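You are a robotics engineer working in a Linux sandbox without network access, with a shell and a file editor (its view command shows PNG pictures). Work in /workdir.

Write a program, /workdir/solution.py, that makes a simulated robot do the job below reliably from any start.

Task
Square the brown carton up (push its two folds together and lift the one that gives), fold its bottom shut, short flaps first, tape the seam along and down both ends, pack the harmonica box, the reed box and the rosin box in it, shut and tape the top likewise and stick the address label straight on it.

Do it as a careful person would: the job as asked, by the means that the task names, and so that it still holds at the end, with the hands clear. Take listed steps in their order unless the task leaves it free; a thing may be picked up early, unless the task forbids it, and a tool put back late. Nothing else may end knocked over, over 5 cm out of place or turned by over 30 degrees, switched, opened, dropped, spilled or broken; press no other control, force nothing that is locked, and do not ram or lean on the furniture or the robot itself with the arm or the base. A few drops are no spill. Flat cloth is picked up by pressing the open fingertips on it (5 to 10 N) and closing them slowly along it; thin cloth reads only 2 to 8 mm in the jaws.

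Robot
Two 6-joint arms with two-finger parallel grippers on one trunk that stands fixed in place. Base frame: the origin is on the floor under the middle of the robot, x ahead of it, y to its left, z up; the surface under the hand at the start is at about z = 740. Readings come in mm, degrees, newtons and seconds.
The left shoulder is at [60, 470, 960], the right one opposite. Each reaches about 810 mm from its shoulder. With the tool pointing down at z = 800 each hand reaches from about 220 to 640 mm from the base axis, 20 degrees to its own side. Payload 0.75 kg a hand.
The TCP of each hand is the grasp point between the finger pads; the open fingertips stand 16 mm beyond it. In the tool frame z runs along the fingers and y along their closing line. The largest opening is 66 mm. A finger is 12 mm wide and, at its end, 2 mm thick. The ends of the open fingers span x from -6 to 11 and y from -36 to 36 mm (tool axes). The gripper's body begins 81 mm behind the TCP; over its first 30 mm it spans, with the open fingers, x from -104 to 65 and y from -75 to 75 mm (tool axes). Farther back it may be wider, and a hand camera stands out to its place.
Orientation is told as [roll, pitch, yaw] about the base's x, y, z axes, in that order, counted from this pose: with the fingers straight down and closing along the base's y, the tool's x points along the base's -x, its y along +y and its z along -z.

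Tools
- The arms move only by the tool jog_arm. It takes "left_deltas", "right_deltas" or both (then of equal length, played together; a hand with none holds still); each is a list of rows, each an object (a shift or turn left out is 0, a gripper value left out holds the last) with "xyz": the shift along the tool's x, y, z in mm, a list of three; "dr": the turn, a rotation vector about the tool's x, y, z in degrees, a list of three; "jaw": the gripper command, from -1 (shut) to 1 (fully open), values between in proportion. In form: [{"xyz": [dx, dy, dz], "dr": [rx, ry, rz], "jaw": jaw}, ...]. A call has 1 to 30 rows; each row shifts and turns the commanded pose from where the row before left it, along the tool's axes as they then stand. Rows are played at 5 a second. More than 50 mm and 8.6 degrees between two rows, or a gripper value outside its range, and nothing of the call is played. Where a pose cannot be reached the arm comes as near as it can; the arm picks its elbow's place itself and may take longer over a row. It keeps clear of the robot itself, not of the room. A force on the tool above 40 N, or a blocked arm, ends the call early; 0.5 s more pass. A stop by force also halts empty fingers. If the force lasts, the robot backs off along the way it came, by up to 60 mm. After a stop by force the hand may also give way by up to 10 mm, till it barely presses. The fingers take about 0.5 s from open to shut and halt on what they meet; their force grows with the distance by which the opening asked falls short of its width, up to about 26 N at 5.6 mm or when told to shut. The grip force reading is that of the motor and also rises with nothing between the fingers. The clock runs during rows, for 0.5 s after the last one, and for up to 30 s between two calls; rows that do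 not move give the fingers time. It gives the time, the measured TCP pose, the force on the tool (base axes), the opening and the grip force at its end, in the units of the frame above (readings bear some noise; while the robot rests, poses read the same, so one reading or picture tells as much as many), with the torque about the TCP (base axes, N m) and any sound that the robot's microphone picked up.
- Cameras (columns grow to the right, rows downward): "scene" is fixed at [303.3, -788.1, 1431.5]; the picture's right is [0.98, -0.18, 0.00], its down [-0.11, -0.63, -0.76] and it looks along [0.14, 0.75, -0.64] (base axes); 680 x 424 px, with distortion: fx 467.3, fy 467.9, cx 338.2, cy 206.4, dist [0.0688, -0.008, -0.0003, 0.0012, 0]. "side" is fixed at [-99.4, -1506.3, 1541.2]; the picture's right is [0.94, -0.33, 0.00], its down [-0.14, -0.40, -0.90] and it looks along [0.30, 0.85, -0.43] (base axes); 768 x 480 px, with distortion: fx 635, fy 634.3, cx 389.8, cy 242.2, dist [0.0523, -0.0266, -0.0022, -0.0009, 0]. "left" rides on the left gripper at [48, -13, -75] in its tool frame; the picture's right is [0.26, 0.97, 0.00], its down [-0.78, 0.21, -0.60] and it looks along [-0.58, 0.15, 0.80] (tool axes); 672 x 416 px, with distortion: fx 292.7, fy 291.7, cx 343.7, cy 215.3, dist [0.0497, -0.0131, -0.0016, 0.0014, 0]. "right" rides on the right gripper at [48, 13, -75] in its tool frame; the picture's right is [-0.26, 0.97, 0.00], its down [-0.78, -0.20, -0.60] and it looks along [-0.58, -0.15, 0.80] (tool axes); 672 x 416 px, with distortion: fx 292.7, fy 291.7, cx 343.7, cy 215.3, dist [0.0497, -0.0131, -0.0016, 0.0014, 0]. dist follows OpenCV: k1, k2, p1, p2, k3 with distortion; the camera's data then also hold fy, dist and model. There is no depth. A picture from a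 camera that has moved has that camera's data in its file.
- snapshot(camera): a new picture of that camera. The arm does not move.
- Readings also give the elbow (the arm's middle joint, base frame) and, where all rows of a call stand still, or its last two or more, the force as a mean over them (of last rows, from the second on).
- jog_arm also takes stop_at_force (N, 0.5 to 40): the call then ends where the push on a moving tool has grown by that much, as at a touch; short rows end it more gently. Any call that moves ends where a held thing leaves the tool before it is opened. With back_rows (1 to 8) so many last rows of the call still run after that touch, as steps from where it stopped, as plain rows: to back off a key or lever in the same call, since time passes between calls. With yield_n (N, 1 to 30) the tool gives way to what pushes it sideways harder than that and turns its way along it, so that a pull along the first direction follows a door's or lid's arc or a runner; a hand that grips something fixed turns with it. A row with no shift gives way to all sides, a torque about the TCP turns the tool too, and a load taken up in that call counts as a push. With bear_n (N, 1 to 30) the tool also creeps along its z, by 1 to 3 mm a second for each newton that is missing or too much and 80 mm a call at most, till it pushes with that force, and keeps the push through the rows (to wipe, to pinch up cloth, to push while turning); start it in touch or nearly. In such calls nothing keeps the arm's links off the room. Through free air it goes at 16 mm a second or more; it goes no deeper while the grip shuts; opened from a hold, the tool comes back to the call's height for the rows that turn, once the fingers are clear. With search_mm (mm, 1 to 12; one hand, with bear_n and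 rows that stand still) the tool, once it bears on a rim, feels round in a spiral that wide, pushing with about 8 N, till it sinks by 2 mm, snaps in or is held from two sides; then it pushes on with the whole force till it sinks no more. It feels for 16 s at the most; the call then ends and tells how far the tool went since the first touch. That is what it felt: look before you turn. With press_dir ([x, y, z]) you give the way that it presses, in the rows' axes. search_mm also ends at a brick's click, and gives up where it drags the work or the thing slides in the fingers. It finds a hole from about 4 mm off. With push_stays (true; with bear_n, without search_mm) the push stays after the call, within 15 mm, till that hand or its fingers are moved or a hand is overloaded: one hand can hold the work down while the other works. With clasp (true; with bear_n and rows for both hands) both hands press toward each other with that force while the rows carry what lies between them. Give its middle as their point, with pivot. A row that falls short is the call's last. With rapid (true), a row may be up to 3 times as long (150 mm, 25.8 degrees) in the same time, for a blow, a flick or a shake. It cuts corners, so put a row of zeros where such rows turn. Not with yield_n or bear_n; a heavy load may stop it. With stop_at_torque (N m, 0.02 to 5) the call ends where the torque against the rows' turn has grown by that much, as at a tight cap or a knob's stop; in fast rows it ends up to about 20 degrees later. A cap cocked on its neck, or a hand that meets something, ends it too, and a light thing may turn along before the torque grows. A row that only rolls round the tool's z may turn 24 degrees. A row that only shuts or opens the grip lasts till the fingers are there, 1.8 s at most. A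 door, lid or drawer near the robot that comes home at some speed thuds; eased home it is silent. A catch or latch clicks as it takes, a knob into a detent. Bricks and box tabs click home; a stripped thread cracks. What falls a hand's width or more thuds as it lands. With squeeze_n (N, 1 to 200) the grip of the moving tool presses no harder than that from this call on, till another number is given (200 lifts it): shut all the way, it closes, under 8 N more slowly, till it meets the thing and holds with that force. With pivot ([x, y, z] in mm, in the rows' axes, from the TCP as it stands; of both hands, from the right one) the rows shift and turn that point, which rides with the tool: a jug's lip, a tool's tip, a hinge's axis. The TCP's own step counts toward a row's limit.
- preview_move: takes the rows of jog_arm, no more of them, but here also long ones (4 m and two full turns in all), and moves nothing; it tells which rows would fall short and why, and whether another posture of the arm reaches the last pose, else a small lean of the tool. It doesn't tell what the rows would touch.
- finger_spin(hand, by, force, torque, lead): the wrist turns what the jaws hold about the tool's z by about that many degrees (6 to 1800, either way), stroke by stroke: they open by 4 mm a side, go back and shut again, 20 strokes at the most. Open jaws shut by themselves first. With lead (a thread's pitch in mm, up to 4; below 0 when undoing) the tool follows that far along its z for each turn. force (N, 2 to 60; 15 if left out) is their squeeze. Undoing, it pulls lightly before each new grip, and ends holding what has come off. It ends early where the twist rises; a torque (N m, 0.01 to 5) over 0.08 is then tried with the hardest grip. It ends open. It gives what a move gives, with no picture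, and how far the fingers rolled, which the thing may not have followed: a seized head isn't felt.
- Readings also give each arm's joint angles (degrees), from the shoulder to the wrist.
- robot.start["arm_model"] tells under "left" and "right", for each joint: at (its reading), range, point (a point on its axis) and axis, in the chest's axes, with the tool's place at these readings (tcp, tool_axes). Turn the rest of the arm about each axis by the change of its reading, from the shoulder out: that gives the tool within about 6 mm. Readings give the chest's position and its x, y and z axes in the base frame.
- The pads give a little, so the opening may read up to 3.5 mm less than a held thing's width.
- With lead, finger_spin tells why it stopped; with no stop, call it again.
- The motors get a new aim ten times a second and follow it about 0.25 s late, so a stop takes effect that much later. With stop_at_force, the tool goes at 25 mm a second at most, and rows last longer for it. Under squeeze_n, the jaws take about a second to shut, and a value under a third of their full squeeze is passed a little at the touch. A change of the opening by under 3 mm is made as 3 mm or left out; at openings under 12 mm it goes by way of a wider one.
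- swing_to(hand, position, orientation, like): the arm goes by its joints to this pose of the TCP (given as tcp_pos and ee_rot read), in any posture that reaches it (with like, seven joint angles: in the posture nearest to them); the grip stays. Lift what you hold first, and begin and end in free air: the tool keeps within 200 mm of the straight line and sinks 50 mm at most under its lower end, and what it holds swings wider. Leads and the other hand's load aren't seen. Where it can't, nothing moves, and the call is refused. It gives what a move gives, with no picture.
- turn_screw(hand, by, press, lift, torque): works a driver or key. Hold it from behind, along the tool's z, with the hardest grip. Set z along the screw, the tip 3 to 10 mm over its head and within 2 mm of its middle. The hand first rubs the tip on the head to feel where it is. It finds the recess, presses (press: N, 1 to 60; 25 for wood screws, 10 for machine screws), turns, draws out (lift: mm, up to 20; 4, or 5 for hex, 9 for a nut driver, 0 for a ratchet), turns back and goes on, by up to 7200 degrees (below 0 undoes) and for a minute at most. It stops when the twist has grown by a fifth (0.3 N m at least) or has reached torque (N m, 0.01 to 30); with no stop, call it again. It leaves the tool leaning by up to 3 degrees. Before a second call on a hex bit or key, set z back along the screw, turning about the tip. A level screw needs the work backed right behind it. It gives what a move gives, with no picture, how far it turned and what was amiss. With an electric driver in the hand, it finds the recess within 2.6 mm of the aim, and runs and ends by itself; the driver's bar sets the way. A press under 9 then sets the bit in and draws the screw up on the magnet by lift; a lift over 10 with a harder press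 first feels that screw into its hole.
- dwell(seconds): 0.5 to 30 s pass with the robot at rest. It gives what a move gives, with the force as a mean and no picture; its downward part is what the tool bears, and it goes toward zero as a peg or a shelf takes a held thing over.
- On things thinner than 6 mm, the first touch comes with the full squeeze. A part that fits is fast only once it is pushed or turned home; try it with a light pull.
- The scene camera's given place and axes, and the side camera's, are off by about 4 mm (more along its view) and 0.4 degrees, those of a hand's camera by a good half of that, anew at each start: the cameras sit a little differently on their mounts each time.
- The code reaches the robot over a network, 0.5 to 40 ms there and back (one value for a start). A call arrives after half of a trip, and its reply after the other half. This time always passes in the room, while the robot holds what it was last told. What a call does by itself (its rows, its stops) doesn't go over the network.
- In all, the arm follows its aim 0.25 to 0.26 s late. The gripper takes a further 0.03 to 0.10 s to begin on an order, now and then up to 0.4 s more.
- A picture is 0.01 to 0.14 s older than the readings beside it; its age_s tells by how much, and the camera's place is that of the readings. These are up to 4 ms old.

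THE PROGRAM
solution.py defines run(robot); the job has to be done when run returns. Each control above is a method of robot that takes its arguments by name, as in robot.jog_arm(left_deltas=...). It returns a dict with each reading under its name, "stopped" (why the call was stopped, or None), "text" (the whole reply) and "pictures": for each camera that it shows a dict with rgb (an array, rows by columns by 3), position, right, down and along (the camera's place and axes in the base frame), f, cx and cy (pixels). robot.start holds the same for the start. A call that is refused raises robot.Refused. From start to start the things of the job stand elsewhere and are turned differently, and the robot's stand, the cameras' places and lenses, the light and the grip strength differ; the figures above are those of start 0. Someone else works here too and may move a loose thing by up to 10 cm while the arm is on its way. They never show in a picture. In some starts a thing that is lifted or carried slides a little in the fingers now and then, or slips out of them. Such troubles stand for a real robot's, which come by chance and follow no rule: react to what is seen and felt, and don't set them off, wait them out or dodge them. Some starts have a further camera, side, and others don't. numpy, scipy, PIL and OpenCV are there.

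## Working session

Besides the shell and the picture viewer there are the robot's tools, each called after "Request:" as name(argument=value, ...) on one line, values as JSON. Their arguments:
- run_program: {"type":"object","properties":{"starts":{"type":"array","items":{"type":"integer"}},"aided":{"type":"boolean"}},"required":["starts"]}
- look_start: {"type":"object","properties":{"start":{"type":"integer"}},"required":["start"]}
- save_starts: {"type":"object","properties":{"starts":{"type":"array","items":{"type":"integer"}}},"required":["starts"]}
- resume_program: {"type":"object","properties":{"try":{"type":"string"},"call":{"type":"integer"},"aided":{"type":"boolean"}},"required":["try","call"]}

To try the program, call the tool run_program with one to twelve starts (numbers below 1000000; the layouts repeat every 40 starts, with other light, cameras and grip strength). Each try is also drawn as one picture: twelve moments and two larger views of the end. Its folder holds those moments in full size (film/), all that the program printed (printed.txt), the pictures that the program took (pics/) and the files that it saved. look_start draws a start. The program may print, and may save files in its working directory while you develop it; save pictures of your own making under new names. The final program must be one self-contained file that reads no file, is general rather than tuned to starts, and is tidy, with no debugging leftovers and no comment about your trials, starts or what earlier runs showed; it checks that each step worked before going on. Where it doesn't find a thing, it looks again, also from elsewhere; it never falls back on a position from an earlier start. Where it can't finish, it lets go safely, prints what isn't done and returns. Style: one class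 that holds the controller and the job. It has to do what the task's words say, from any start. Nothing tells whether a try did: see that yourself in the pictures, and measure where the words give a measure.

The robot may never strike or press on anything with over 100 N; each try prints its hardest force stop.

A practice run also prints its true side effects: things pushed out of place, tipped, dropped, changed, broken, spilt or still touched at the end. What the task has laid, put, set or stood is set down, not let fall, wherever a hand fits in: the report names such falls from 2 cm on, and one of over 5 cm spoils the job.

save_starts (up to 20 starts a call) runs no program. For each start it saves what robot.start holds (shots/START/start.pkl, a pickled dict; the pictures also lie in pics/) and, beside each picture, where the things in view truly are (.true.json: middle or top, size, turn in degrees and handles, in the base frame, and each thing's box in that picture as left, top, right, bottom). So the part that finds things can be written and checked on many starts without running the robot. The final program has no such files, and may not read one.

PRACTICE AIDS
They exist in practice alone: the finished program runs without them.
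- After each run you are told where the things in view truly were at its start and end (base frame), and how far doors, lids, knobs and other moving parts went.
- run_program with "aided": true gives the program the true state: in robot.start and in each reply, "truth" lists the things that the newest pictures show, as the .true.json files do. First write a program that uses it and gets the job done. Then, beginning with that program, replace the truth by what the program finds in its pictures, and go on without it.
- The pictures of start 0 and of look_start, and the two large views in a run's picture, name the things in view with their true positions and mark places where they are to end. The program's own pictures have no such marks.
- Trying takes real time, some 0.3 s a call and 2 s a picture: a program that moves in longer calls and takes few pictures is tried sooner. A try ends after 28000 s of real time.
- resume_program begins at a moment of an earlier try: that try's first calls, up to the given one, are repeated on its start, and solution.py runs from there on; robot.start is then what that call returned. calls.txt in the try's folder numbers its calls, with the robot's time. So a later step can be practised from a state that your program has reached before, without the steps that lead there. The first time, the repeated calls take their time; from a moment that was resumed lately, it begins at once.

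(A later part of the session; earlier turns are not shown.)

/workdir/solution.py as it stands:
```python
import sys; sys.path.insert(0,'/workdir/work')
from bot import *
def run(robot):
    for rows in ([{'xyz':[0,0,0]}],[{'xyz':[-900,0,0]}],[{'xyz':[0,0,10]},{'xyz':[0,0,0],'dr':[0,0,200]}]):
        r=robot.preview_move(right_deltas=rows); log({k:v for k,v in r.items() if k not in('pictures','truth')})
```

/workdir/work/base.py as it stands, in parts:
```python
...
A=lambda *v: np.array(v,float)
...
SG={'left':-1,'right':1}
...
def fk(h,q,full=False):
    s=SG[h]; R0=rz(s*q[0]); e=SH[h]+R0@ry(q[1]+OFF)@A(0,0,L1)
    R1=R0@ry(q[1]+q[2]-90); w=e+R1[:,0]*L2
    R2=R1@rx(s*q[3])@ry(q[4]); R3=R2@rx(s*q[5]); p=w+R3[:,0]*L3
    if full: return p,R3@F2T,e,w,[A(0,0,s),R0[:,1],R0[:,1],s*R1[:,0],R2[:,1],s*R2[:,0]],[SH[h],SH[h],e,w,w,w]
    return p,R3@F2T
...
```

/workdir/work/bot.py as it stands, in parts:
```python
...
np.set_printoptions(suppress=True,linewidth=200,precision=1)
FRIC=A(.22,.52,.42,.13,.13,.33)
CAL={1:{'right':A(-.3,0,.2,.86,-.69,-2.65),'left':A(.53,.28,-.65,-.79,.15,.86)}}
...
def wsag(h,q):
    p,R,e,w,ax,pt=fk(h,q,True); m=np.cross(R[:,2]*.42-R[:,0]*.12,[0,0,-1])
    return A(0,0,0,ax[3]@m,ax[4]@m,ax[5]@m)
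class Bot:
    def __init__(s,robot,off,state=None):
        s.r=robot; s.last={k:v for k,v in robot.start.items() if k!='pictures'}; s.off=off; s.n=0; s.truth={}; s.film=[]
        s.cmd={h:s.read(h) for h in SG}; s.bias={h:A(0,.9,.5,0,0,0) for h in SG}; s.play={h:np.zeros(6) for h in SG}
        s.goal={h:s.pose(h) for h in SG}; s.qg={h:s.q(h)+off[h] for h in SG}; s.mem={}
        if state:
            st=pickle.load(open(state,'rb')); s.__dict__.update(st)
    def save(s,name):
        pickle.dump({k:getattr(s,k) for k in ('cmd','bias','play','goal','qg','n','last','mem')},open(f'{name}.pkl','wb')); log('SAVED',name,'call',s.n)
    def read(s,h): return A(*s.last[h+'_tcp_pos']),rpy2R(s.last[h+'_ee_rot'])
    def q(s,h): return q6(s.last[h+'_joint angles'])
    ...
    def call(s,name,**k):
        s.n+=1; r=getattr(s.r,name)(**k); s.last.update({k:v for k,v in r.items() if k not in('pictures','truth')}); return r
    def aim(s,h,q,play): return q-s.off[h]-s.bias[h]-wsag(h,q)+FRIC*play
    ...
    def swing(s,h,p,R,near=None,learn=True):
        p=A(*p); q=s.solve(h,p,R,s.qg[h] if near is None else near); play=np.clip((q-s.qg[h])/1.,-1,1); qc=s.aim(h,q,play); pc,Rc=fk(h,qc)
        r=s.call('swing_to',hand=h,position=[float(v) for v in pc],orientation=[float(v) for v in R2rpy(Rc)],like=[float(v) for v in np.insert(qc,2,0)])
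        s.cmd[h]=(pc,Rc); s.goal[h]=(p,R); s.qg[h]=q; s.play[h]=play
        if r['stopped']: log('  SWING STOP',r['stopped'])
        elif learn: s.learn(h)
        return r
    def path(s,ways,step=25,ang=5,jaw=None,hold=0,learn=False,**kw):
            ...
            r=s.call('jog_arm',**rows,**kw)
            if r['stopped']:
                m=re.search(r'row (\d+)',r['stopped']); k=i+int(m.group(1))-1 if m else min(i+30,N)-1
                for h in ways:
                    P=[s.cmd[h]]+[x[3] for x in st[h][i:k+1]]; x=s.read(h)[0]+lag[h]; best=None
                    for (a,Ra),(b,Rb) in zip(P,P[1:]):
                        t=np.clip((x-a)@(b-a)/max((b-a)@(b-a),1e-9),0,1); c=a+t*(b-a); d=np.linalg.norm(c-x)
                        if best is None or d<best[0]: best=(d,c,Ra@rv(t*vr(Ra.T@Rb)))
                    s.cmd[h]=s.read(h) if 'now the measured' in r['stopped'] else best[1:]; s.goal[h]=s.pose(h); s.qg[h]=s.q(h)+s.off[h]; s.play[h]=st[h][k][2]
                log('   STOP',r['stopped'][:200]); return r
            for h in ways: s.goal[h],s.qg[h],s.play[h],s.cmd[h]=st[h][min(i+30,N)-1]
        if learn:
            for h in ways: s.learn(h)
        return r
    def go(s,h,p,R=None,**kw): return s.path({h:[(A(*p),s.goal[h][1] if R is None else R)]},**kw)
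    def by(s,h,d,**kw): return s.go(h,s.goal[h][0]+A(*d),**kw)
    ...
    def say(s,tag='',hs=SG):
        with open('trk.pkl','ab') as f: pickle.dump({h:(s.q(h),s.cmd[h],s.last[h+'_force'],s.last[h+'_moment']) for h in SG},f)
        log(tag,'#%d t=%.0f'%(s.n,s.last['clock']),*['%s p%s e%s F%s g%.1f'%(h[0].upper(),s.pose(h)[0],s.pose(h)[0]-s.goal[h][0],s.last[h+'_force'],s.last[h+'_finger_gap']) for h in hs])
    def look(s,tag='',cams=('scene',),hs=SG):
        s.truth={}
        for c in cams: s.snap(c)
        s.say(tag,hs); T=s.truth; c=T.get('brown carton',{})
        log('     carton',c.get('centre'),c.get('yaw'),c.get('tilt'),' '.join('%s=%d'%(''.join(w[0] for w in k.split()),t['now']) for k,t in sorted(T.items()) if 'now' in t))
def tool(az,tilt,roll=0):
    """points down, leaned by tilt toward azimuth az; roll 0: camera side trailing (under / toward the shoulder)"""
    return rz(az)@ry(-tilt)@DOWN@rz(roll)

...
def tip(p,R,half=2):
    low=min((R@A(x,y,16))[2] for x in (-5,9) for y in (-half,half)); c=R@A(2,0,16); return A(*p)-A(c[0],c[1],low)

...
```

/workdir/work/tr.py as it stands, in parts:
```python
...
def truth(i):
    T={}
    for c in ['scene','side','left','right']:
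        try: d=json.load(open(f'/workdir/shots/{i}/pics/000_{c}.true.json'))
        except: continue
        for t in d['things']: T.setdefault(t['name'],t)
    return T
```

View /workdir/start0/pics/000_scene.png

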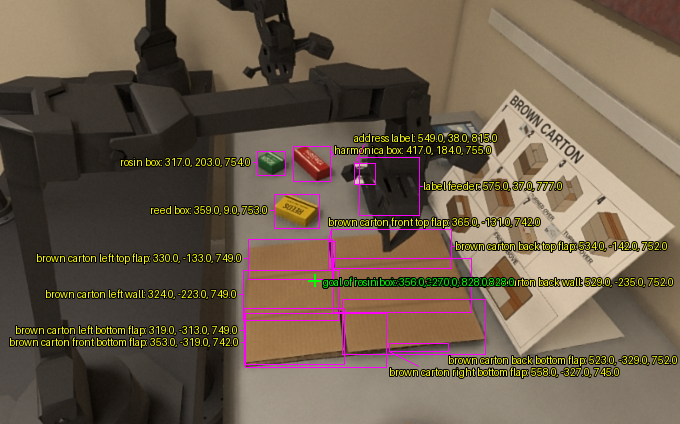

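View /workdir/work/m1.png

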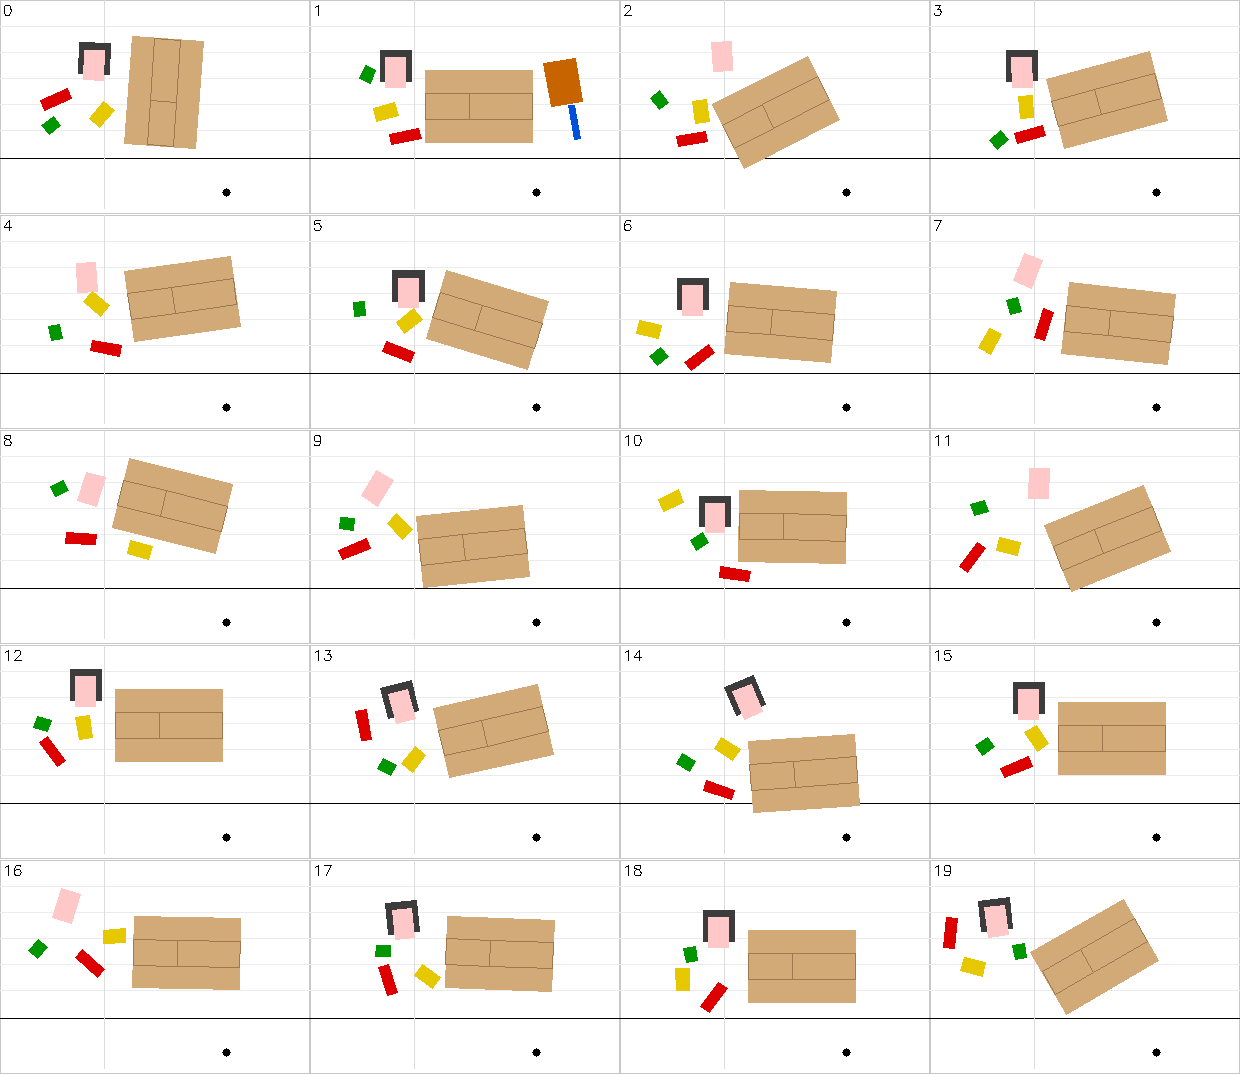

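```bash
cd /workdir; cat work/sag.py; cat work/tr.py; cat work/mont.py; cat work/rect.py; cat runs/011_start1/solution.py; cat runs/013_start1/solution.py; cat runs/013_start1/log.txt; cat runs/014_start1/log.txt
```

```text
from base import *
import glob
np.set_printoptions(suppress=True,linewidth=200,precision=2)
for f in sorted(glob.glob('/workdir/runs/024*/sag.pkl')):
    D=pickle.load(open(f,'rb'))
    for h in SG:
        d=[x for x in D if x['h']==h]; p0,R0=fk(h,d[0]['q0'])
        Q=np.array([ik(h,A(*x['p']),rpy2R(x['r']),x['q'])[0] for x in d]); dq=np.array([x['qc']-x['q0'] for x in d])
        G=[]
        for x in d:
            p,R,e,w,ax,pt=fk(h,x['qc'],True); G.append([[ax[j]@np.cross(c-pt[j],[0,0,-1e-3]) for c in (e,w,p-100*R[:,2],p-100*R[:,2]-30*R[:,0])] for j in range(6)])
        G=np.array(G); P=[fk(h,x['qc']) for x in d]
        def res(v,pr=False):
            M=rv(v[3:]); E=Q-np.array([ik(h,p0+v[:3]+M@(p-p0),M@R,x['qc'])[0] for (p,R),x in zip(P,d)]); out=[]
            for j in range(6):
                m=np.abs(dq[:,j])>1.5; s=np.sign(dq[m,j]); g={0:0*s,1:G[m,1]@A(1,1,1,0)/3,2:G[m,2]@A(0,1,1,0)/2,3:G[m,3,3],4:G[m,4,3],5:G[m,5,3]}[j]
                X=np.column_stack([s,(dq[m,j]/np.array([x['n'] for x in d])[m]),g,s*np.abs(g)]); c=np.linalg.lstsq(X,E[m,j],rcond=None)[0]; r=E[m,j]-X@c; out+=list(r)
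                if pr: print(j,m.sum(),c,'rms %.2f mean %.2f g range %.2f %.2f'%(r.std(),r.mean(),g.min(),g.max()))
            return out
        v=least_squares(res,np.zeros(6)).x; print(f,h,v,R2rpy(rv(v[3:])@R0),R2rpy(R0)); res(v,True)
import json,glob
def truth(i):
    T={}
    for c in ['scene','side','left','right']:
        try: d=json.load(open(f'/workdir/shots/{i}/pics/000_{c}.true.json'))
        except: continue
        for t in d['things']: T.setdefault(t['name'],t)
    return T
import pickle,sys,numpy as np
from PIL import Image, ImageDraw
def mont(ims,cols,out,scale=1.0,labels=None):
    ims=[i if isinstance(i,Image.Image) else Image.fromarray(i) for i in ims]
    ims=[i.resize((int(i.width*scale),int(i.height*scale)),Image.LANCZOS) for i in ims]
    w=max(i.width for i in ims);h=max(i.height for i in ims)
    rows=(len(ims)+cols-1)//cols
    M=Image.new('RGB',(w*cols,h*rows))
    for k,i in enumerate(ims):
        M.paste(i,((k%cols)*w,(k//cols)*h))
        if labels: ImageDraw.Draw(M).text(((k%cols)*w+3,(k//cols)*h+3),str(labels[k]),fill=(255,255,0))
    M.save(out)
from bot import *
from mont import mont
def rect(c,o,u,v,xr,yr,s=2,grid=20):
    X,Y=np.meshgrid(np.arange(xr[0],xr[1],1/s),np.arange(yr[1],yr[0],-1/s)); P=A(*o)+X.reshape(-1,1)*A(*u)+Y.reshape(-1,1)*A(*v)
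    uv=c.proj(P).reshape(*X.shape,2).astype(np.float32); im=cv2.remap(c.rgb,uv[...,0],uv[...,1],cv2.INTER_CUBIC)
    im=(255*(im/255.)**.6).astype(np.uint8)
    for x in range(-(-xr[0]//grid)*grid,xr[1],grid):
        for y in range(-(-yr[0]//grid)*grid,yr[1],grid): cv2.circle(im,(int((x-xr[0])*s),int((yr[1]-y)*s)),2 if x==0 or y==0 else 1,(0,255,255),-1)
        if x%(2*grid)==0: cv2.putText(im,str(x),(int((x-xr[0])*s)-10,12),0,.4,(255,0,0))
    for y in range(-(-yr[0]//grid)*grid,yr[1],grid):
        if y%(2*grid)==0: cv2.putText(im,str(y),(0,int((yr[1]-y)*s)+4),0,.4,(255,0,0))
    return im
import sys; sys.path.insert(0,'/workdir/work')
from bot import *
def run(robot):
    b=Bot(robot,CAL[1]); C=('scene','side')
    RL=tool(-85,35,90); RR=tool(65,35)
    if RL[0,0]<0: RL=tool(-85,35,-90)
    b.jaw('left',-1,1); b.jaw('right',-1,1)
    b.swing('left',tip((390,-15,830),RL),RL); b.swing('right',tip((390,-480,830),RR),RR)
    b.go('left',tip((390,-32,760),RL),learn=True); b.go('right',tip((390,-472,760),RR),learn=True)
    b.path({'left':[(tip((390,-32,738),RL),RL)],'right':[(tip((390,-472,739),RR),RR)]},step=5); b.say()
    b.path({'left':[(tip((390,-43,738),RL),RL)],'right':[(tip((390,-458,739.5),RR),RR)]},step=5); b.look('in',C)
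    b.save('s1'); pl=b.pose('left')[0]; pr=b.pose('right')[0]
    for i in range(12):
        dl=(pl-b.pose('left')[0])*[.8,.8,0]+A(-2,-2.5,0); dr=A((pr-b.pose('right')[0])[0]*.8,5,1.5)
        r=b.path({'left':[(b.goal['left'][0]+dl,RL)],'right':[(b.goal['right'][0]+dr,RR)]},step=5); b.look('p%d'%i,C)
        if r['stopped'] or b.truth['left wall']['now']>10: break
import sys; sys.path.insert(0,'/workdir/work')
from bot import *
def run(robot):
    b=Bot(robot,CAL[1],'/workdir/runs/011_start1/s1.pkl'); C=('scene','side')
    pl,RL=b.goal['left']; pr,RR=b.goal['right']
    b.path({'left':[(pl+A(-14,-10,0),RL)],'right':[(pr+A(-6,26,3),RR)]},step=5)
    def W(a):
        f=np.interp(a,[0,8,25,130],[1,1,.3,.3]); r=171-26*f; t=math.radians(a); R=tool(np.interp(a,[10,45],[65,80]),np.interp(a,[10,50],[35,45]))
        return (pl+A(-14,-10,0)*f,RL),(tip((390-6*f,-285-171*math.cos(t)+26*f*math.cos(t/2),739.5+171*math.sin(t)-26*f*math.sin(t/2)),R),R)
    for a0,a1 in [(1,20),(20,45),(45,60)]:
        w=[W(a) for a in np.linspace(a0,a1,8)[1:]]
        b.path({'left':[x[0] for x in w],'right':[x[1] for x in w]},step=8); b.look('a%d'%a1,C)
    w=[W(a) for a in np.linspace(60,25,6)[1:]]
    b.path({'left':[x[0] for x in w],'right':[x[1] for x in w]},step=12); b.look('back25',C)
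    b.by('right',(0,-25,10),step=8); b.look('free',C)
    b.go('left',pl+A(0,20,60)); b.look('free',C)
    b.save('s2')
a20 #14 t=18 L p[390.5 -33.8 753. ] e[10.4  5.3  0.7] F[0.7, 3.4, 4.1] g0.0 R p[ 389.  -452.3  815.6] e[  4.9 -11.9   1.7] F[0.3, -4.9, -3.6] g0.0
     carton [392.0, -164.0, 742.0] -90.0 0 bbf=0 bw=158 fbf=0 lbf=0 ltf=0 lw=21 rbf=0 rtf=0 rw=21
a45 #17 t=22 L p[390.6 -33.5 753. ] e[7.6 3.6 0.8] F[-3.4, 6.0, 3.7] g0.0 R p[ 389.1 -415.1  876.1] e[ 2.6 -7.   0.9] F[0.3, -3.7, -3.1] g0.0
     carton [393.0, -164.0, 743.0] -90.0 0 bbf=0 bw=134 fbf=0 ftf=0 lbf=0 ltf=0 lw=45 rbf=0 rtf=0 rw=45
a60 #20 t=24 L p[390.6 -33.5 753. ] e[7.6 3.6 0.8] F[-3.0, 5.7, 4.5] g0.0 R p[ 388.6 -378.1  903. ] e[ 2.1 -4.6  1.7] F[3.4, -4.2, -0.9] g0.0
     carton [394.0, -165.0, 742.0] -89.0 0 bbf=0 bw=118 fbf=0 ftf=0 lbf=0 ltf=0 lw=61 rbf=0 rtf=0 rw=61
back25 #23 t=26 L p[390.7 -33.5 753. ] e[7.7 3.6 0.8] F[-2.8, 5.3, 4.4] g0.0 R p[ 387.1 -446.7  829.4] e[ 1.6 -6.3  1.2] F[1.3, -3.7, 4.9] g0.0
     carton [394.0, -164.0, 742.0] -89.0 0 bbf=0 bw=153 fbf=0 lbf=0 ltf=0 lw=26 rbf=0 rtf=0 rw=26
free #26 t=28 L p[390.5 -33.8 753. ] e[7.5 3.3 0.8] F[-1.9, 2.9, 3.5] g0.0 R p[ 386.  -464.4  838.7] e[0.4 1.  0.5] F[-0.2, 1.2, -4.2] g0.0
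     carton [394.0, -164.0, 742.0] -89.0 0 bw=165 fbf=0 ftf=0 lbf=0 ltf=0 lw=14 rbf=0 rtf=0 rw=14
free #29 t=29 L p[389.  -13.5 808.7] e[ 1.7  0.5 -3.6] F[4.6, -6.8, -4.4] g0.0 R p[ 385.9 -464.6  838.9] e[0.4 0.8 0.7] F[0.1, 0.8, -4.3] g0.0
     carton [394.0, -164.0, 742.0] -89.0 0 bbf=0 btf=0 bw=165 lbf=0 ltf=0 lw=14 rbf=0 rtf=0 rw=14
SAVED s2 call 29
in #39 t=40 L p[389.6 -33.3 752.8] e[4.6 3.7 0.5] F[-5.3, 9.5, 4.1] g0.0 R p[ 394.4 -437.4  794.2] e[ 0.4 -0.7 -0.1] F[1.7, -2.7, 5.0] g25.2
     carton [395.0, -163.0, 742.0] -90.0 0 bbf=0 btf=0 bw=164 lbf=0 ltf=0 lw=15 rbf=0 rtf=0 rw=15
a45 #42 t=43 L p[390.1 -33.8 752.8] e[5.1 3.2 0.5] F[-5.3, 11.4, 5.5] g0.0 R p[ 396.  -395.2  868.3] e[  2.  -10.9   1.2] F[3.0, -8.0, -0.4] g26.9
     carton [396.0, -164.0, 742.0] -89.0 0 bbf=0 btf=0 bw=135 fbf=0 lbf=0 ltf=0 lw=44 rbf=0 rtf=0 rw=44
   STOP stopped in row 14 (right hand): the held thing left the tool; the commanded pose is now the measured one
a80 #45 t=47 L p[390.3 -34.  752.9] e[5.3 3.  0.6] F[1.2, -0.9, 0.6] g0.0 R p[ 397.5 -310.7  918.5] e[0. 0. 0.] F[-0.4, -0.2, 1.0] g24.6
     carton [397.0, -166.0, 742.0] -89.0 0 bbf=0 btf=0 bw=96 fbf=0 lbf=0 ltf=0 lw=83 rbf=0 rtf=0 rw=83
SAVED s3 call 45
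leftoff #48 t=49 L p[391.2   8.9 761. ] e[ 6.2  5.9 -1.3] F[6.0, -6.4, -5.1] g0.0 R p[ 397.6 -310.9  918.7] e[ 0.1 -0.2  0.1] F[0.0, 0.5, 0.2] g24.6
     carton [394.0, -123.0, 748.0] -88.0 3 bbf=0 btf=0 bw=116 fbf=0 lbf=0 ltf=0 lw=63 rbf=0 rtf=0 rw=63
a100 #52 t=53 L p[390.2 139.9 896.2] e[5.2 6.9 3.9] F[5.5, -3.6, -2.5] g0.0 R p[ 396.2 -258.2  919.6] e[ 2.2 -1.9  5.1] F[-6.3, -2.9, 1.1] g24.8
     carton [393.0, -114.0, 742.0] -88.0 0 bbf=0 btf=0 bw=96 lbf=0 ltf=2 lw=83 rbf=0 rtf=0 rw=83
a120 #55 t=55 L p[390.  140.1 896.3] e[5.  7.1 4. ] F[5.2, -2.8, -1.7] g0.0 R p[ 399.3 -203.5  912.3] e[ 5.3  4.2 18.6] F[-4.7, -4.9, 13.6] g26.9
     carton [395.0, -114.0, 742.0] -88.0 0 bbf=0 btf=-2 bw=76 lbf=1 ltf=18 lw=103 rbf=0 rtf=0 rw=103
a135 #58 t=57 L p[389.9 140.2 896.3] e[4.9 7.2 4. ] F[4.7, -2.2, -3.0] g0.0 R p[ 397.3 -179.5  875. ] e[3.3 0.4 9. ] F[-6.8, -5.5, 6.2] g24.4
     carton [389.0, -154.0, 748.0] -91.0 3 btf=-5 bw=45 fbf=0 ftf=0 lbf=1 ltf=9 lw=135 rbf=0 rtf=0 rw=135
a100 #61 t=60 L p[389.8 140.4 896.4] e[4.8 7.4 4.1] F[3.6, -2.5, -2.3] g0.0 R p[ 395.1 -254.7  920.3] e[1.1 1.6 5.8] F[5.4, 2.2, -1.1] g24.6
     carton [389.0, -153.0, 742.0] -91.0 0 bbf=0 btf=-1 bw=81 lbf=1 ltf=6 lw=98 rbf=0 rtf=0 rw=98
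a90 #64 t=61 L p[389.7 140.8 896.3] e[4.7 7.8 4. ] F[3.3, -2.7, -2.1] g0.0 R p[ 394.8 -280.6  922.9] e[0.8 1.3 6.2] F[6.4, 2.0, -1.9] g24.6
     carton [389.0, -153.0, 742.0] -91.0 0 bbf=0 btf=-1 bw=90 lbf=1 ltf=6 lw=89 rbf=0 rtf=0 rw=89
a80 #67 t=63 L p[389.7 140.9 896.4] e[4.7 7.9 4.1] F[4.1, -1.8, -2.1] g0.0 R p[ 394.5 -305.7  920.1] e[0.5 1.6 6.3] F[4.1, 1.3, -0.1] g24.6
     carton [389.0, -153.0, 742.0] -91.0 0 bbf=0 btf=-1 bw=99 lbf=1 ltf=6 lw=80 rbf=0 rtf=0 rw=80
free #70 t=64 L p[389.6 141.  896.5] e[4.6 8.  4.2] F[4.0, -2.9, -2.0] g0.0 R p[ 395.6 -335.1  959.1] e[1.6 2.1 5.3] F[0.6, 0.2, -4.3] g24.6
     carton [389.0, -153.0, 742.0] -91.0 0 bbf=0 btf=-1 bw=108 lbf=1 ltf=6 lw=71 rbf=0 rtf=0 rw=71
dwell #73 t=85 L p[389.2 141.5 897.5] e[4.2 8.5 5.2] F[1.8, -1.5, -0.9] g0.0 R p[ 396.7 -336.1  962.7] e[2.7 1.1 8.9] F[1.5, 0.4, -1.6] g24.6
     carton [389.0, -153.0, 742.0] -91.0 0 bbf=0 btf=-1 bw=108 lbf=1 ltf=6 lw=71 rbf=0 rtf=0 rw=71
SAVED s4 call 73
```

```bash
cd /workdir/work; python3 sag.py; python3 -c "
from tr import *
T=truth(1)
for k,t in T.items(): print(t)
print()
for i in range(40):
    T=truth(i); f=T.get('label feeder',{}); l=T.get('address label',{}); c=T['brown carton']
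    print(i,c['centre'][:2],c['yaw'],'feeder',f.get('centre'),f.get('yaw'),'label',l.get('centre'),l.get('yaw'))
"
```

```text
/workdir/runs/024_start1/sag.pkl left [-0.25 -1.17  8.86 -0.95 -0.73  0.04] [-0.05 -0.03 -0.16] [ 0.9  0.7 -0.2]
0 46 [-0.29  0.1   0.    0.  ] rms 0.12 mean 0.00 g range -0.00 -0.00
1 46 [-0.01 -0.14  2.48 -1.48] rms 0.16 mean 0.00 g range 0.12 0.44
2 55 [ 0.25 -0.17  2.27 -1.99] rms 0.26 mean 0.00 g range 0.20 0.33
3 56 [-0.1  -0.07  2.96 -0.63] rms 0.16 mean -0.02 g range -0.10 0.05
4 62 [-0.13 -0.05  1.46  0.47] rms 0.17 mean -0.02 g range -0.07 0.09
5 67 [-0.29 -0.02  0.94 -1.5 ] rms 0.21 mean -0.02 g range -0.01 0.03
/workdir/runs/024_start1/sag.pkl right [ 0.86  0.82  9.3   0.68 -1.28  0.2 ] [ 0.07 -0.29  0.4 ] [-0.6  1.   0.2]
0 46 [-0.28  0.    0.    0.  ] rms 0.16 mean -0.00 g range -0.00 -0.00
1 47 [-0.06 -0.12  3.22 -1.54] rms 0.11 mean 0.01 g range 0.06 0.36
2 53 [-0.53 -0.01  2.2   0.31] rms 0.18 mean 0.00 g range 0.21 0.35
3 62 [-0.09 -0.09  6.38 -0.77] rms 0.28 mean -0.01 g range -0.09 0.06
4 49 [ 0.03 -0.19  2.97 -1.23] rms 0.20 mean -0.07 g range -0.05 0.10
5 66 [-0.34 -0.01  3.47 -3.17] rms 0.24 mean 0.07 g range -0.03 0.03
/workdir/runs/024_start14/sag.pkl left [-0.83  0.37 14.51 -1.35 -0.91 -0.13] [-0.14 -0.12 -0.43] [ 1.2  0.8 -0.3]
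0 44 [-0.25 -0.04  0.    0.  ] rms 0.10 mean -0.00 g range -0.00 -0.00
1 44 [-0.14 -0.04  3.05 -1.57] rms 0.13 mean -0.02 g range 0.14 0.43
2 57 [-0.37 -0.15  2.23  0.09] rms 0.17 mean -0.00 g range 0.22 0.34
3 62 [ 0.14 -0.12  5.15 -2.77] rms 0.20 mean 0.01 g range -0.10 0.10
4 57 [-0.   -0.22  2.66  0.33] rms 0.13 mean -0.04 g range -0.07 0.09
5 65 [-0.39 -0.04  4.41  9.92] rms 0.22 mean 0.03 g range -0.03 0.02
/workdir/runs/024_start14/sag.pkl right [ 0.33 -0.08  6.93  0.43 -0.92 -0.13] [-0.17  0.07  0.08] [-0.6  1.   0.2]
0 46 [-0.35 -0.    0.    0.  ] rms 0.11 mean 0.00 g range 0.00 0.00
1 46 [-0.23 -0.02  3.41 -1.27] rms 0.14 mean -0.00 g range 0.14 0.32
2 50 [-0.66  0.01  1.58  0.38] rms 0.16 mean 0.01 g range 0.23 0.35
3 62 [ 0.03 -0.15  4.07 -0.53] rms 0.18 mean 0.01 g range -0.09 0.09
4 56 [-0.02 -0.12  1.4  -0.43] rms 0.20 mean -0.01 g range -0.02 0.10
5 66 [-0.32 -0.06  1.89  8.91] rms 0.24 mean -0.01 g range -0.03 0.02
{'name': 'brown carton', 'centre': [390.0, -165.0, 742.0], 'size': [240.0, 101.0, 4.0], 'yaw': -90.0, 'tilt': 0, 'foot_top_z': [740.0, 743.0]}
{'name': 'harmonica box', 'centre': [274.0, 33.0, 755.0], 'size': [115.0, 40.0, 30.0], 'yaw': 102.0, 'tilt': 0, 'foot_top_z': [740.0, 770.0], 'box': [225, 263, 287, 294]}
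{'name': 'brown carton inside', 'top': [345.0, -165.0, 828.0], 'size': [228.0, 158.0], 'yaw': -90.0}
{'name': 'reed box', 'centre': [369.0, 109.0, 753.0], 'size': [85.0, 52.0, 26.0], 'yaw': -75.0, 'tilt': 0, 'foot_top_z': [740.0, 766.0], 'box': [204, 214, 250, 248]}
{'name': 'rosin box', 'centre': [513.0, 178.0, 754.0], 'size': [55.0, 45.0, 28.0], 'yaw': 156.0, 'tilt': 0, 'foot_top_z': [740.0, 768.0], 'box': [189, 149, 222, 174]}
{'name': 'address label', 'centre': [520.0, 70.0, 815.0], 'size': [76.0, 114.0, 0.0], 'yaw': -90.0, 'tilt': 0, 'foot_top_z': [814.0, 816.0], 'box': [229, 127, 273, 180]}
{'name': 'brown carton back wall', 'centre': [390.0, -335.0, 752.0], 'moves': 'turns', 'axis': [-1.0, 0.0, 0.0], 'pivot': [390.0, -455.0, 750.0], 'now': 178.0, 'shut_open': [90.0, 0.0], 'box': [381, 211, 503, 268]}
{'name': 'brown carton back top flap', 'centre': [484.0, -335.0, 752.0], 'handles': [[519.0, -335.0, 752.0]], 'moves': 'turns', 'axis': [0.0, 1.0, 0.0], 'pivot': [441.0, -335.0, 752.0], 'now': 0.0, 'shut_open': [90.0, 0.0], 'box': [386, 173, 499, 220]}
{'name': 'brown carton front top flap', 'centre': [484.0, -165.0, 742.0], 'handles': [[519.0, -165.0, 742.0]], 'moves': 'turns', 'axis': [0.0, -1.0, 0.0], 'pivot': [441.0, -165.0, 742.0], 'now': 0.0, 'shut_open': [90.0, 0.0], 'box': [310, 169, 387, 211]}
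{'name': 'brown carton left wall', 'centre': [390.0, -130.0, 749.0], 'moves': 'turns', 'axis': [-1.0, 0.0, 0.0], 'pivot': [390.0, -215.0, 750.0], 'now': 2.0, 'shut_open': [90.0, 0.0], 'box': [299, 207, 384, 257]}
{'name': 'brown carton left top flap', 'centre': [480.0, -130.0, 749.0], 'handles': [[515.0, -130.0, 749.0]], 'moves': 'turns', 'axis': [0.0, 1.0, -0.03], 'pivot': [437.0, -130.0, 749.0], 'now': 0.0, 'shut_open': [90.0, 0.0], 'box': [306, 171, 385, 212]}
{'name': 'brown carton back bottom flap', 'centre': [296.0, -335.0, 752.0], 'handles': [[261.0, -374.0, 752.0]], 'moves': 'turns', 'axis': [0.0, -1.0, 0.0], 'pivot': [339.0, -335.0, 752.0], 'now': 0.0, 'shut_open': [90.0, 0.0], 'box': [381, 257, 502, 311]}
{'name': 'brown carton front bottom flap', 'centre': [296.0, -165.0, 742.0], 'handles': [[261.0, -126.0, 742.0]], 'moves': 'turns', 'axis': [0.0, 1.0, 0.0], 'pivot': [339.0, -165.0, 742.0], 'now': 0.0, 'shut_open': [90.0, 0.0], 'box': [296, 258, 413, 304]}
{'name': 'brown carton left bottom flap', 'centre': [300.0, -130.0, 749.0], 'handles': [[265.0, -157.0, 750.0]], 'moves': 'turns', 'axis': [0.0, -1.0, 0.03], 'pivot': [343.0, -130.0, 749.0], 'now': 0.0, 'shut_open': [90.0, 0.0], 'box': [296, 250, 380, 298]}
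{'name': 'label feeder', 'centre': [546.0, 70.0, 777.0], 'size': [120.0, 118.0, 75.0], 'yaw': -90.0, 'tilt': 0, 'foot_top_z': [740.0, 815.0], 'box': [221, 116, 288, 181]}
{'name': 'blue tape gun', 'centre': [414.0, -586.0, 769.0], 'size': [307.0, 125.0, 58.0], 'yaw': 10.0, 'tilt': 0, 'foot_top_z': [740.0, 798.0], 'handles': [[325.0, -619.0, 769.0]], 'box': [548, 159, 604, 294]}

0 [359.0, -225.0] -4.0 feeder [575.0, 37.0, 777.0] -92.0 label [549.0, 38.0, 815.0] -92.0
1 [390.0, -165.0] -90.0 feeder [546.0, 70.0, 777.0] -90.0 label [520.0, 70.0, 815.0] -90.0
2 [329.0, -125.0] -63.0 feeder None None label [583.0, 7.0, 815.0] -87.0
3 [394.0, -198.0] -75.0 feeder [547.0, 46.0, 777.0] -89.0 label [521.0, 46.0, 815.0] -89.0
4 [465.0, -217.0] -82.0 feeder None None label [559.0, 66.0, 815.0] -87.0
5 [420.0, -201.0] -107.0 feeder [526.0, 21.0, 777.0] -90.0 label [500.0, 21.0, 815.0] -90.0
6 [393.0, -133.0] -95.0 feeder [496.0, 120.0, 777.0] -90.0 label [470.0, 120.0, 815.0] -90.0
7 [390.0, -241.0] -96.0 feeder None None label [586.0, 23.0, 815.0] -111.0
8 [529.0, -181.0] -104.0 feeder None None label [572.0, 48.0, 815.0] -106.0
9 [343.0, -143.0] -84.0 feeder None None label [576.0, 141.0, 815.0] -122.0
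10 [428.0, -179.0] -91.0 feeder [487.0, 35.0, 777.0] -90.0 label [461.0, 35.0, 815.0] -90.0
11 [352.0, -204.0] -68.0 feeder None None label [594.0, -19.0, 815.0] -91.0
12 [490.0, -165.0] -90.0 feeder [646.0, 70.0, 777.0] -90.0 label [620.0, 70.0, 815.0] -90.0
13 [449.0, -222.0] -77.0 feeder [590.0, 54.0, 777.0] -75.0 label [564.0, 47.0, 815.0] -75.0
14 [300.0, -222.0] -86.0 feeder [605.0, -81.0, 777.0] -68.0 label [581.0, -91.0, 815.0] -68.0
15 [440.0, -215.0] -90.0 feeder [596.0, 20.0, 777.0] -90.0 label [570.0, 20.0, 815.0] -90.0
16 [443.0, -233.0] -91.0 feeder None None label [623.0, 144.0, 815.0] -108.0
17 [442.0, -244.0] -92.0 feeder [579.0, 43.0, 777.0] -84.0 label [553.0, 40.0, 815.0] -84.0
18 [390.0, -215.0] -90.0 feeder [546.0, 20.0, 777.0] -90.0 label [520.0, 20.0, 815.0] -90.0
19 [386.0, -160.0] -60.0 feeder [589.0, 148.0, 777.0] -83.0 label [564.0, 144.0, 815.0] -83.0
20 [394.0, -150.0] -72.0 feeder [483.0, 79.0, 777.0] -76.0 label [458.0, 72.0, 815.0] -76.0
21 [336.0, -215.0] -77.0 feeder [567.0, -40.0, 777.0] -87.0 label [541.0, -42.0, 815.0] -87.0
22 [413.0, -141.0] -85.0 feeder [492.0, 77.0, 777.0] -89.0 label [466.0, 77.0, 815.0] -89.0
23 [405.0, -160.0] -97.0 feeder [557.0, 86.0, 777.0] -87.0 label [531.0, 84.0, 815.0] -87.0
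24 [343.0, -105.0] -89.0 feeder None None label [580.0, 108.0, 815.0] -102.0
25 [376.0, -179.0] -92.0 feeder [479.0, 71.0, 777.0] -98.0 label [453.0, 75.0, 815.0] -98.0
26 [410.0, -207.0] -94.0 feeder [503.0, 109.0, 777.0] -98.0 label [477.0, 113.0, 815.0] -98.0
27 [390.0, -165.0] -90.0 feeder [546.0, 70.0, 777.0] -90.0 label [520.0, 70.0, 815.0] -90.0
28 [340.0, -165.0] -90.0 feeder [496.0, 70.0, 777.0] -90.0 label [470.0, 70.0, 815.0] -90.0
29 [331.0, -181.0] -85.0 feeder None None label [577.0, 33.0, 815.0] -68.0
30 [439.0, -229.0] -89.0 feeder None None label [520.0, 27.0, 815.0] -80.0
31 [346.0, -191.0] -95.0 feeder None None label [480.0, 115.0, 815.0] -80.0
32 [477.0, -244.0] -108.0 feeder [625.0, 51.0, 777.0] -86.0 label [599.0, 49.0, 815.0] -86.0
33 [440.0, -115.0] -90.0 feeder None None label [570.0, 120.0, 815.0] -90.0
34 [348.0, -150.0] -63.0 feeder [480.0, 130.0, 777.0] -91.0 label [454.0, 131.0, 815.0] -91.0
35 [390.0, -215.0] -90.0 feeder [546.0, 20.0, 777.0] -90.0 label [520.0, 20.0, 815.0] -90.0
36 [462.0, -110.0] -108.0 feeder None None label [538.0, 112.0, 815.0] -96.0
37 [411.0, -188.0] -92.0 feeder [594.0, 50.0, 777.0] -111.0 label [570.0, 59.0, 815.0] -111.0
38 [440.0, -215.0] -90.0 feeder None None label [570.0, 20.0, 815.0] -90.0
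39 [455.0, -216.0] -172.0 feeder [496.0, 20.0, 777.0] -90.0 label [470.0, 20.0, 815.0] -90.0
```

```bash
cd /workdir/work; cp bot.py bot_old.py; python3 - <<'E'
s=open('bot.py').read()
s=s.replace('''    p,R,e,w,ax,pt=fk(h,q,True); m=np.cross(R[:,2]*.42-R[:,0]*.12,[0,0,-1])
    return A(0,0,0,ax[3]@m,ax[4]@m,ax[5]@m)''','''    p,R,e,w,ax,pt=fk(h,q,True); c=p-100*R[:,2]-30*R[:,0]
    L=lambda j,x: ax[j]@np.cross(x-pt[j],[0,0,-1e-3])
    return A(0,3.0*L(1,(e+w+c)/3),2.1*L(2,(w+c)/2),4.5*L(3,c),2.2*L(4,c),2.5*L(5,c))''')
s=s.replace("FRIC=A(.22,.52,.42,.13,.13,.33)","FRIC=A(.27,.5,.48,.15,.15,.33)")
s=s.replace("s.cmd={h:s.read(h) for h in SG}; s.bias={h:A(0,.9,.5,0,0,0) for h in SG}","s.cmd={h:fk(h,s.q(h)-wsag(h,s.q(h))) for h in SG}; s.bias={h:np.zeros(6) for h in SG}")
s=s.replace("s.cmd[h]=s.read(h) if 'now the measured' in r['stopped'] else best[1:]","s.cmd[h]=fk(h,s.aim(h,s.q(h)+s.off[h],0)) if 'now the measured' in r['stopped'] else best[1:]")
s=s.replace("s.play[h]=st[h][k][2]\n","s.play[h]=st[h][k][2]*0\n")
s+='''
def save_npz(b,name,c): pickle.dump(c,open(name+'.pkl','wb'))
'''
open('bot.py','w').write(s)
E
cat > /workdir/work/sq.py <<'E'
from bot import *
C=('scene','side')
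def open_up(b,X=390,yA=-45,to=83):
    RL=tool(-85,35,90); RR=tool(65,35); yB=yA-240; yC=yA-410
    if RL[0,0]<0: RL=tool(-85,35,-90)
    b.call('jog_arm',left_deltas=[{'jaw':-1}],right_deltas=[{'jaw':-1}])
    b.swing('left',tip((X,yA+30,830),RL),RL); b.swing('right',tip((X,yC-25,830),RR),RR)
    b.go('left',tip((X,yA+13,760),RL),learn=True); b.go('right',tip((X,yC-17,760),RR),learn=True)
    b.path({'left':[(tip((X,yA+13,738),RL),RL)],'right':[(tip((X,yC-17,739),RR),RR)]},step=5)
    b.path({'left':[(tip((X,yA+2,738),RL),RL)],'right':[(tip((X,yC-3,739.5),RR),RR)]},step=5); b.say('in')
    pl=b.goal['left'][0]; pr=b.goal['right'][0]
    b.path({'left':[(pl+A(-14,-10,0),RL)],'right':[(pr+A(-6,26,3),RR)]},step=5)
    def W(a):
        f=np.interp(a,[0,8,25,130],[1,1,.3,.3]); t=math.radians(a); R=tool(np.interp(a,[10,45],[65,80]),np.interp(a,[10,50],[35,45]))
        return (pl+A(-14,-10,0)*f,RL),(tip((X-6*f,yB-171*math.cos(t)+26*f*math.cos(t/2),739.5+171*math.sin(t)-26*f*math.sin(t/2)),R),R)
    for a0,a1 in [(1,20),(20,45),(45,60)]:
        w=[W(a) for a in np.linspace(a0,a1,8)[1:]]
        b.path({'left':[x[0] for x in w],'right':[x[1] for x in w]},step=8); b.look('a%d'%a1,C)
    return W
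E
cat > /workdir/solution.py <<'E'
import sys; sys.path.insert(0,'/workdir/work')
from sq import *
def run(robot):
    b=Bot(robot,CAL[1]); W=open_up(b); b.save('s1')
    for i in range(3): b.call('dwell',seconds=30); b.look('dwell',C)
    w=[W(a) for a in np.linspace(60,25,6)[1:]]
    b.path({'left':[x[0] for x in w],'right':[x[1] for x in w]},step=12); b.look('back25',C)
    b.by('right',(0,-25,10),step=8); b.look('free',C)
    b.call('dwell',seconds=20); b.look('dwell',C)
E
```

```text
(no output)
```

Request:
run_program(starts=[1], aided=true)

```text
start 1: the program ran to its end; ended at 140 s after 35 calls; force stops 0; side effects: post carton is still touched; picture: runs/026_start1/film.png
truly, at the start (base frame, mm): brown carton middle [390.0, -165.0, 742.0], turned -90.0 degrees; harmonica box middle [274.0, 33.0, 755.0], turned 102.0 degrees; brown carton inside top [345.0, -165.0, 828.0], turned -90.0 degrees; reed box middle [369.0, 109.0, 753.0], turned -75.0 degrees; rosin box middle [513.0, 178.0, 754.0], turned 156.0 degrees; address label middle [520.0, 70.0, 815.0], turned -90.0 degrees; brown carton back wall middle [390.0, -335.0, 752.0], turned to 178.0 degrees (shut 90.0, open 0.0); brown carton back top flap middle [484.0, -335.0, 752.0], turned to 0.0 degrees (shut 90.0, open 0.0); brown carton front top flap middle [484.0, -165.0, 742.0], turned to 0.0 degrees (shut 90.0, open 0.0); brown carton left wall middle [390.0, -130.0, 749.0], turned to 2.0 degrees (shut 90.0, open 0.0); brown carton left top flap middle [480.0, -130.0, 749.0], turned to 0.0 degrees (shut 90.0, open 0.0); brown carton back bottom flap middle [296.0, -335.0, 752.0], turned to 0.0 degrees (shut 90.0, open 0.0); brown carton front bottom flap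 middle [296.0, -165.0, 742.0], turned to 0.0 degrees (shut 90.0, open 0.0); brown carton left bottom flap middle [300.0, -130.0, 749.0], turned to 0.0 degrees (shut 90.0, open 0.0); label feeder middle [546.0, 70.0, 777.0], turned -90.0 degrees; blue tape gun middle [414.0, -586.0, 769.0], turned 10.0 degrees
truly, at the end (base frame, mm): brown carton middle [393.0, -165.0, 742.0], turned -89.0 degrees; harmonica box middle [274.0, 33.0, 755.0], turned 102.0 degrees; brown carton inside top [349.0, -166.0, 828.0], turned -89.0 degrees; reed box middle [369.0, 109.0, 753.0], turned -75.0 degrees; rosin box middle [513.0, 178.0, 754.0], turned 156.0 degrees; address label middle [520.0, 70.0, 815.0], turned -90.0 degrees; brown carton left wall middle [393.0, -124.0, 775.0], turned to 20.4 degrees (shut 90.0, open 0.0); brown carton right wall middle [395.0, -366.0, 772.0], turned to 20.4 degrees (shut 90.0, open 0.0); brown carton left bottom flap middle [303.0, -125.0, 775.0], turned to 0.0 degrees (shut 90.0, open 0.0); brown carton left top flap middle [483.0, -123.0, 775.0], turned to 0.0 degrees (shut 90.0, open 0.0); blue tape gun middle [414.0, -586.0, 769.0], turned 10.0 degrees; brown carton back wall middle [395.0, -325.0, 805.0], turned to 159.6 degrees (shut 90.0, open 0.0); brown carton right bottom flap middle [305.0, -367.0, 771.0], turned to -0.0 degrees (shut 90.0, open 0.0); brown carton front bottom flap middle [299.0, -166.0, 742.0], turned to 0.0 degrees (shut 90.0, open 0.0); brown carton right top flap middle [485.0, -365.0, 771.0], turned to -0.0 degrees (shut 90.0, open 0.0); brown carton front top flap middle [487.0, -164.0, 742.0], turned to 0.0 degrees (shut 90.0, open 0.0)
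truly, parts that move: brown carton back wall turns from 90 (shut) to 0 (open) degrees: 178 at the start, 117.3 to 178 on the way, 159.6 at the end; brown carton back top flap turns from 90 (shut) to 0 (open) degrees: 0 at the start, 0 to 0 on the way, 0 at the end; brown carton front top flap turns from 90 (shut) to 0 (open) degrees: 0 at the start, 0 to 0 on the way, 0 at the end; brown carton left wall turns from 90 (shut) to 0 (open) degrees: 2 at the start, 2 to 62.7 on the way, 20.4 at the end; brown carton left top flap turns from 90 (shut) to 0 (open) degrees: 0 at the start, 0 to 0 on the way, 0 at the end; brown carton back bottom flap turns from 90 (shut) to 0 (open) degrees: 0 at the start, 0 to 0 on the way, 0 at the end; brown carton front bottom flap turns from 90 (shut) to 0 (open) degrees: 0 at the start, 0 to 0 on the way, 0 at the end; brown carton left bottom flap turns from 90 (shut) to 0 (open) degrees: 0 at the start, 0 to 0 on the way, 0 at the end
```

```bash
cd /workdir; work/lg
```

```text
in #7 t=14 L p[387.3 -35.3 756.7] e[ 0.1 -1.3  4.5] F[-5.0, 7.3, 3.2] g0.0 R p[ 387.7 -465.6  758.2] e[ 0.9 -0.7  0.4] F[3.9, -2.6, -3.6] g0.0
a20 #11 t=18 L p[389.5 -32.8 755.2] e[9.4 6.3 3. ] F[-0.8, 6.4, 4.5] g0.0 R p[ 389.3 -451.3  815.3] e[  5.2 -10.9   1.4] F[-1.0, -5.0, -4.1] g0.0
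     carton [392.0, -162.0, 743.0] -90.0 0 bbf=0 btf=0 bw=159 fbf=0 ftf=0 lbf=0 ltf=0 lw=20 rbf=0 rw=20
a45 #14 t=21 L p[390.1 -31.2 754.8] e[7.1 5.8 2.6] F[-2.7, 5.3, 1.8] g0.0 R p[ 389.9 -415.3  876.7] e[ 3.4 -7.2  1.5] F[0.0, -3.8, -4.8] g0.0
     carton [393.0, -162.0, 744.0] -90.0 1 bbf=0 btf=0 bw=136 fbf=0 ftf=0 lbf=0 ltf=0 lw=43 rbf=0 rw=43
a60 #17 t=23 L p[390.1 -31.2 754.5] e[7.1 5.8 2.3] F[-3.2, 5.1, 2.0] g0.0 R p[ 389.9 -376.8  902.9] e[ 3.4 -3.3  1.6] F[4.8, -4.5, -3.0] g0.0
     carton [394.0, -163.0, 742.0] -89.0 0 bbf=0 btf=0 bw=118 fbf=0 ftf=0 lbf=0 ltf=0 lw=61 rbf=0 rtf=0 rw=61
SAVED s1 call 17
dwell #20 t=54 L p[390.1 -32.5 754. ] e[7.1 4.5 1.8] F[0.2, 3.3, 1.5] g0.0 R p[ 389.2 -375.2  904.3] e[ 2.7 -1.7  3. ] F[1.3, -1.4, -1.4] g0.0
     carton [393.0, -164.0, 742.0] -90.0 0 bbf=0 btf=0 bw=117 fbf=0 ftf=0 lbf=0 ltf=0 lw=62 rbf=0 rtf=0 rw=62
dwell #23 t=85 L p[390.1 -32.9 753.9] e[7.1 4.1 1.7] F[0.6, 3.4, 1.0] g0.0 R p[ 389.1 -374.6  905.2] e[ 2.6 -1.1  3.9] F[1.1, -1.5, 0.5] g0.0
     carton [393.0, -164.0, 742.0] -90.0 0 bbf=0 btf=0 bw=117 fbf=0 ftf=0 lbf=0 ltf=0 lw=62 rbf=0 rtf=0 rw=62
dwell #26 t=115 L p[389.7 -33.  753.5] e[6.7 4.  1.3] F[0.5, 0.8, 0.5] g0.0 R p[ 389.1 -374.4  905.6] e[ 2.6 -0.9  4.3] F[0.5, -0.5, -0.7] g0.0
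     carton [393.0, -164.0, 742.0] -90.0 0 bbf=0 btf=0 bw=117 fbf=0 ftf=0 lbf=0 ltf=0 lw=62 rbf=0 rtf=0 rw=62
back25 #29 t=118 L p[389.7 -32.9 753.5] e[6.7 4.1 1.3] F[-0.4, 2.2, 0.5] g0.0 R p[ 387.3 -445.7  830.1] e[ 1.8 -5.3  1.9] F[0.9, -4.0, 3.8] g0.0
     carton [393.0, -163.0, 742.0] -90.0 0 bbf=0 bw=153 fbf=0 ftf=0 lbf=0 ltf=0 lw=26 rbf=0 rtf=0 rw=26
free #32 t=119 L p[387.9 -33.9 753.2] e[4.9 3.1 1. ] F[0.4, 1.0, 0.5] g0.0 R p[ 387.4 -465.4  839.7] e[ 1.9 -0.   1.5] F[-0.2, 0.1, -4.6] g0.0
     carton [393.0, -164.0, 742.0] -89.0 0 bbf=0 bw=159 fbf=0 ftf=0 lbf=0 ltf=0 lw=20 rbf=0 rw=20
dwell #35 t=140 L p[387.4 -35.1 753.8] e[4.4 1.9 1.6] F[-0.4, 1.9, 1.2] g0.0 R p[ 389.4 -467.   842. ] e[ 3.9 -1.7  3.8] F[0.5, 0.8, -2.1] g0.0
     carton [393.0, -165.0, 742.0] -89.0 0 bbf=0 bw=159 fbf=0 ftf=0 lbf=0 ltf=0 lw=20 rbf=0 rw=20
```

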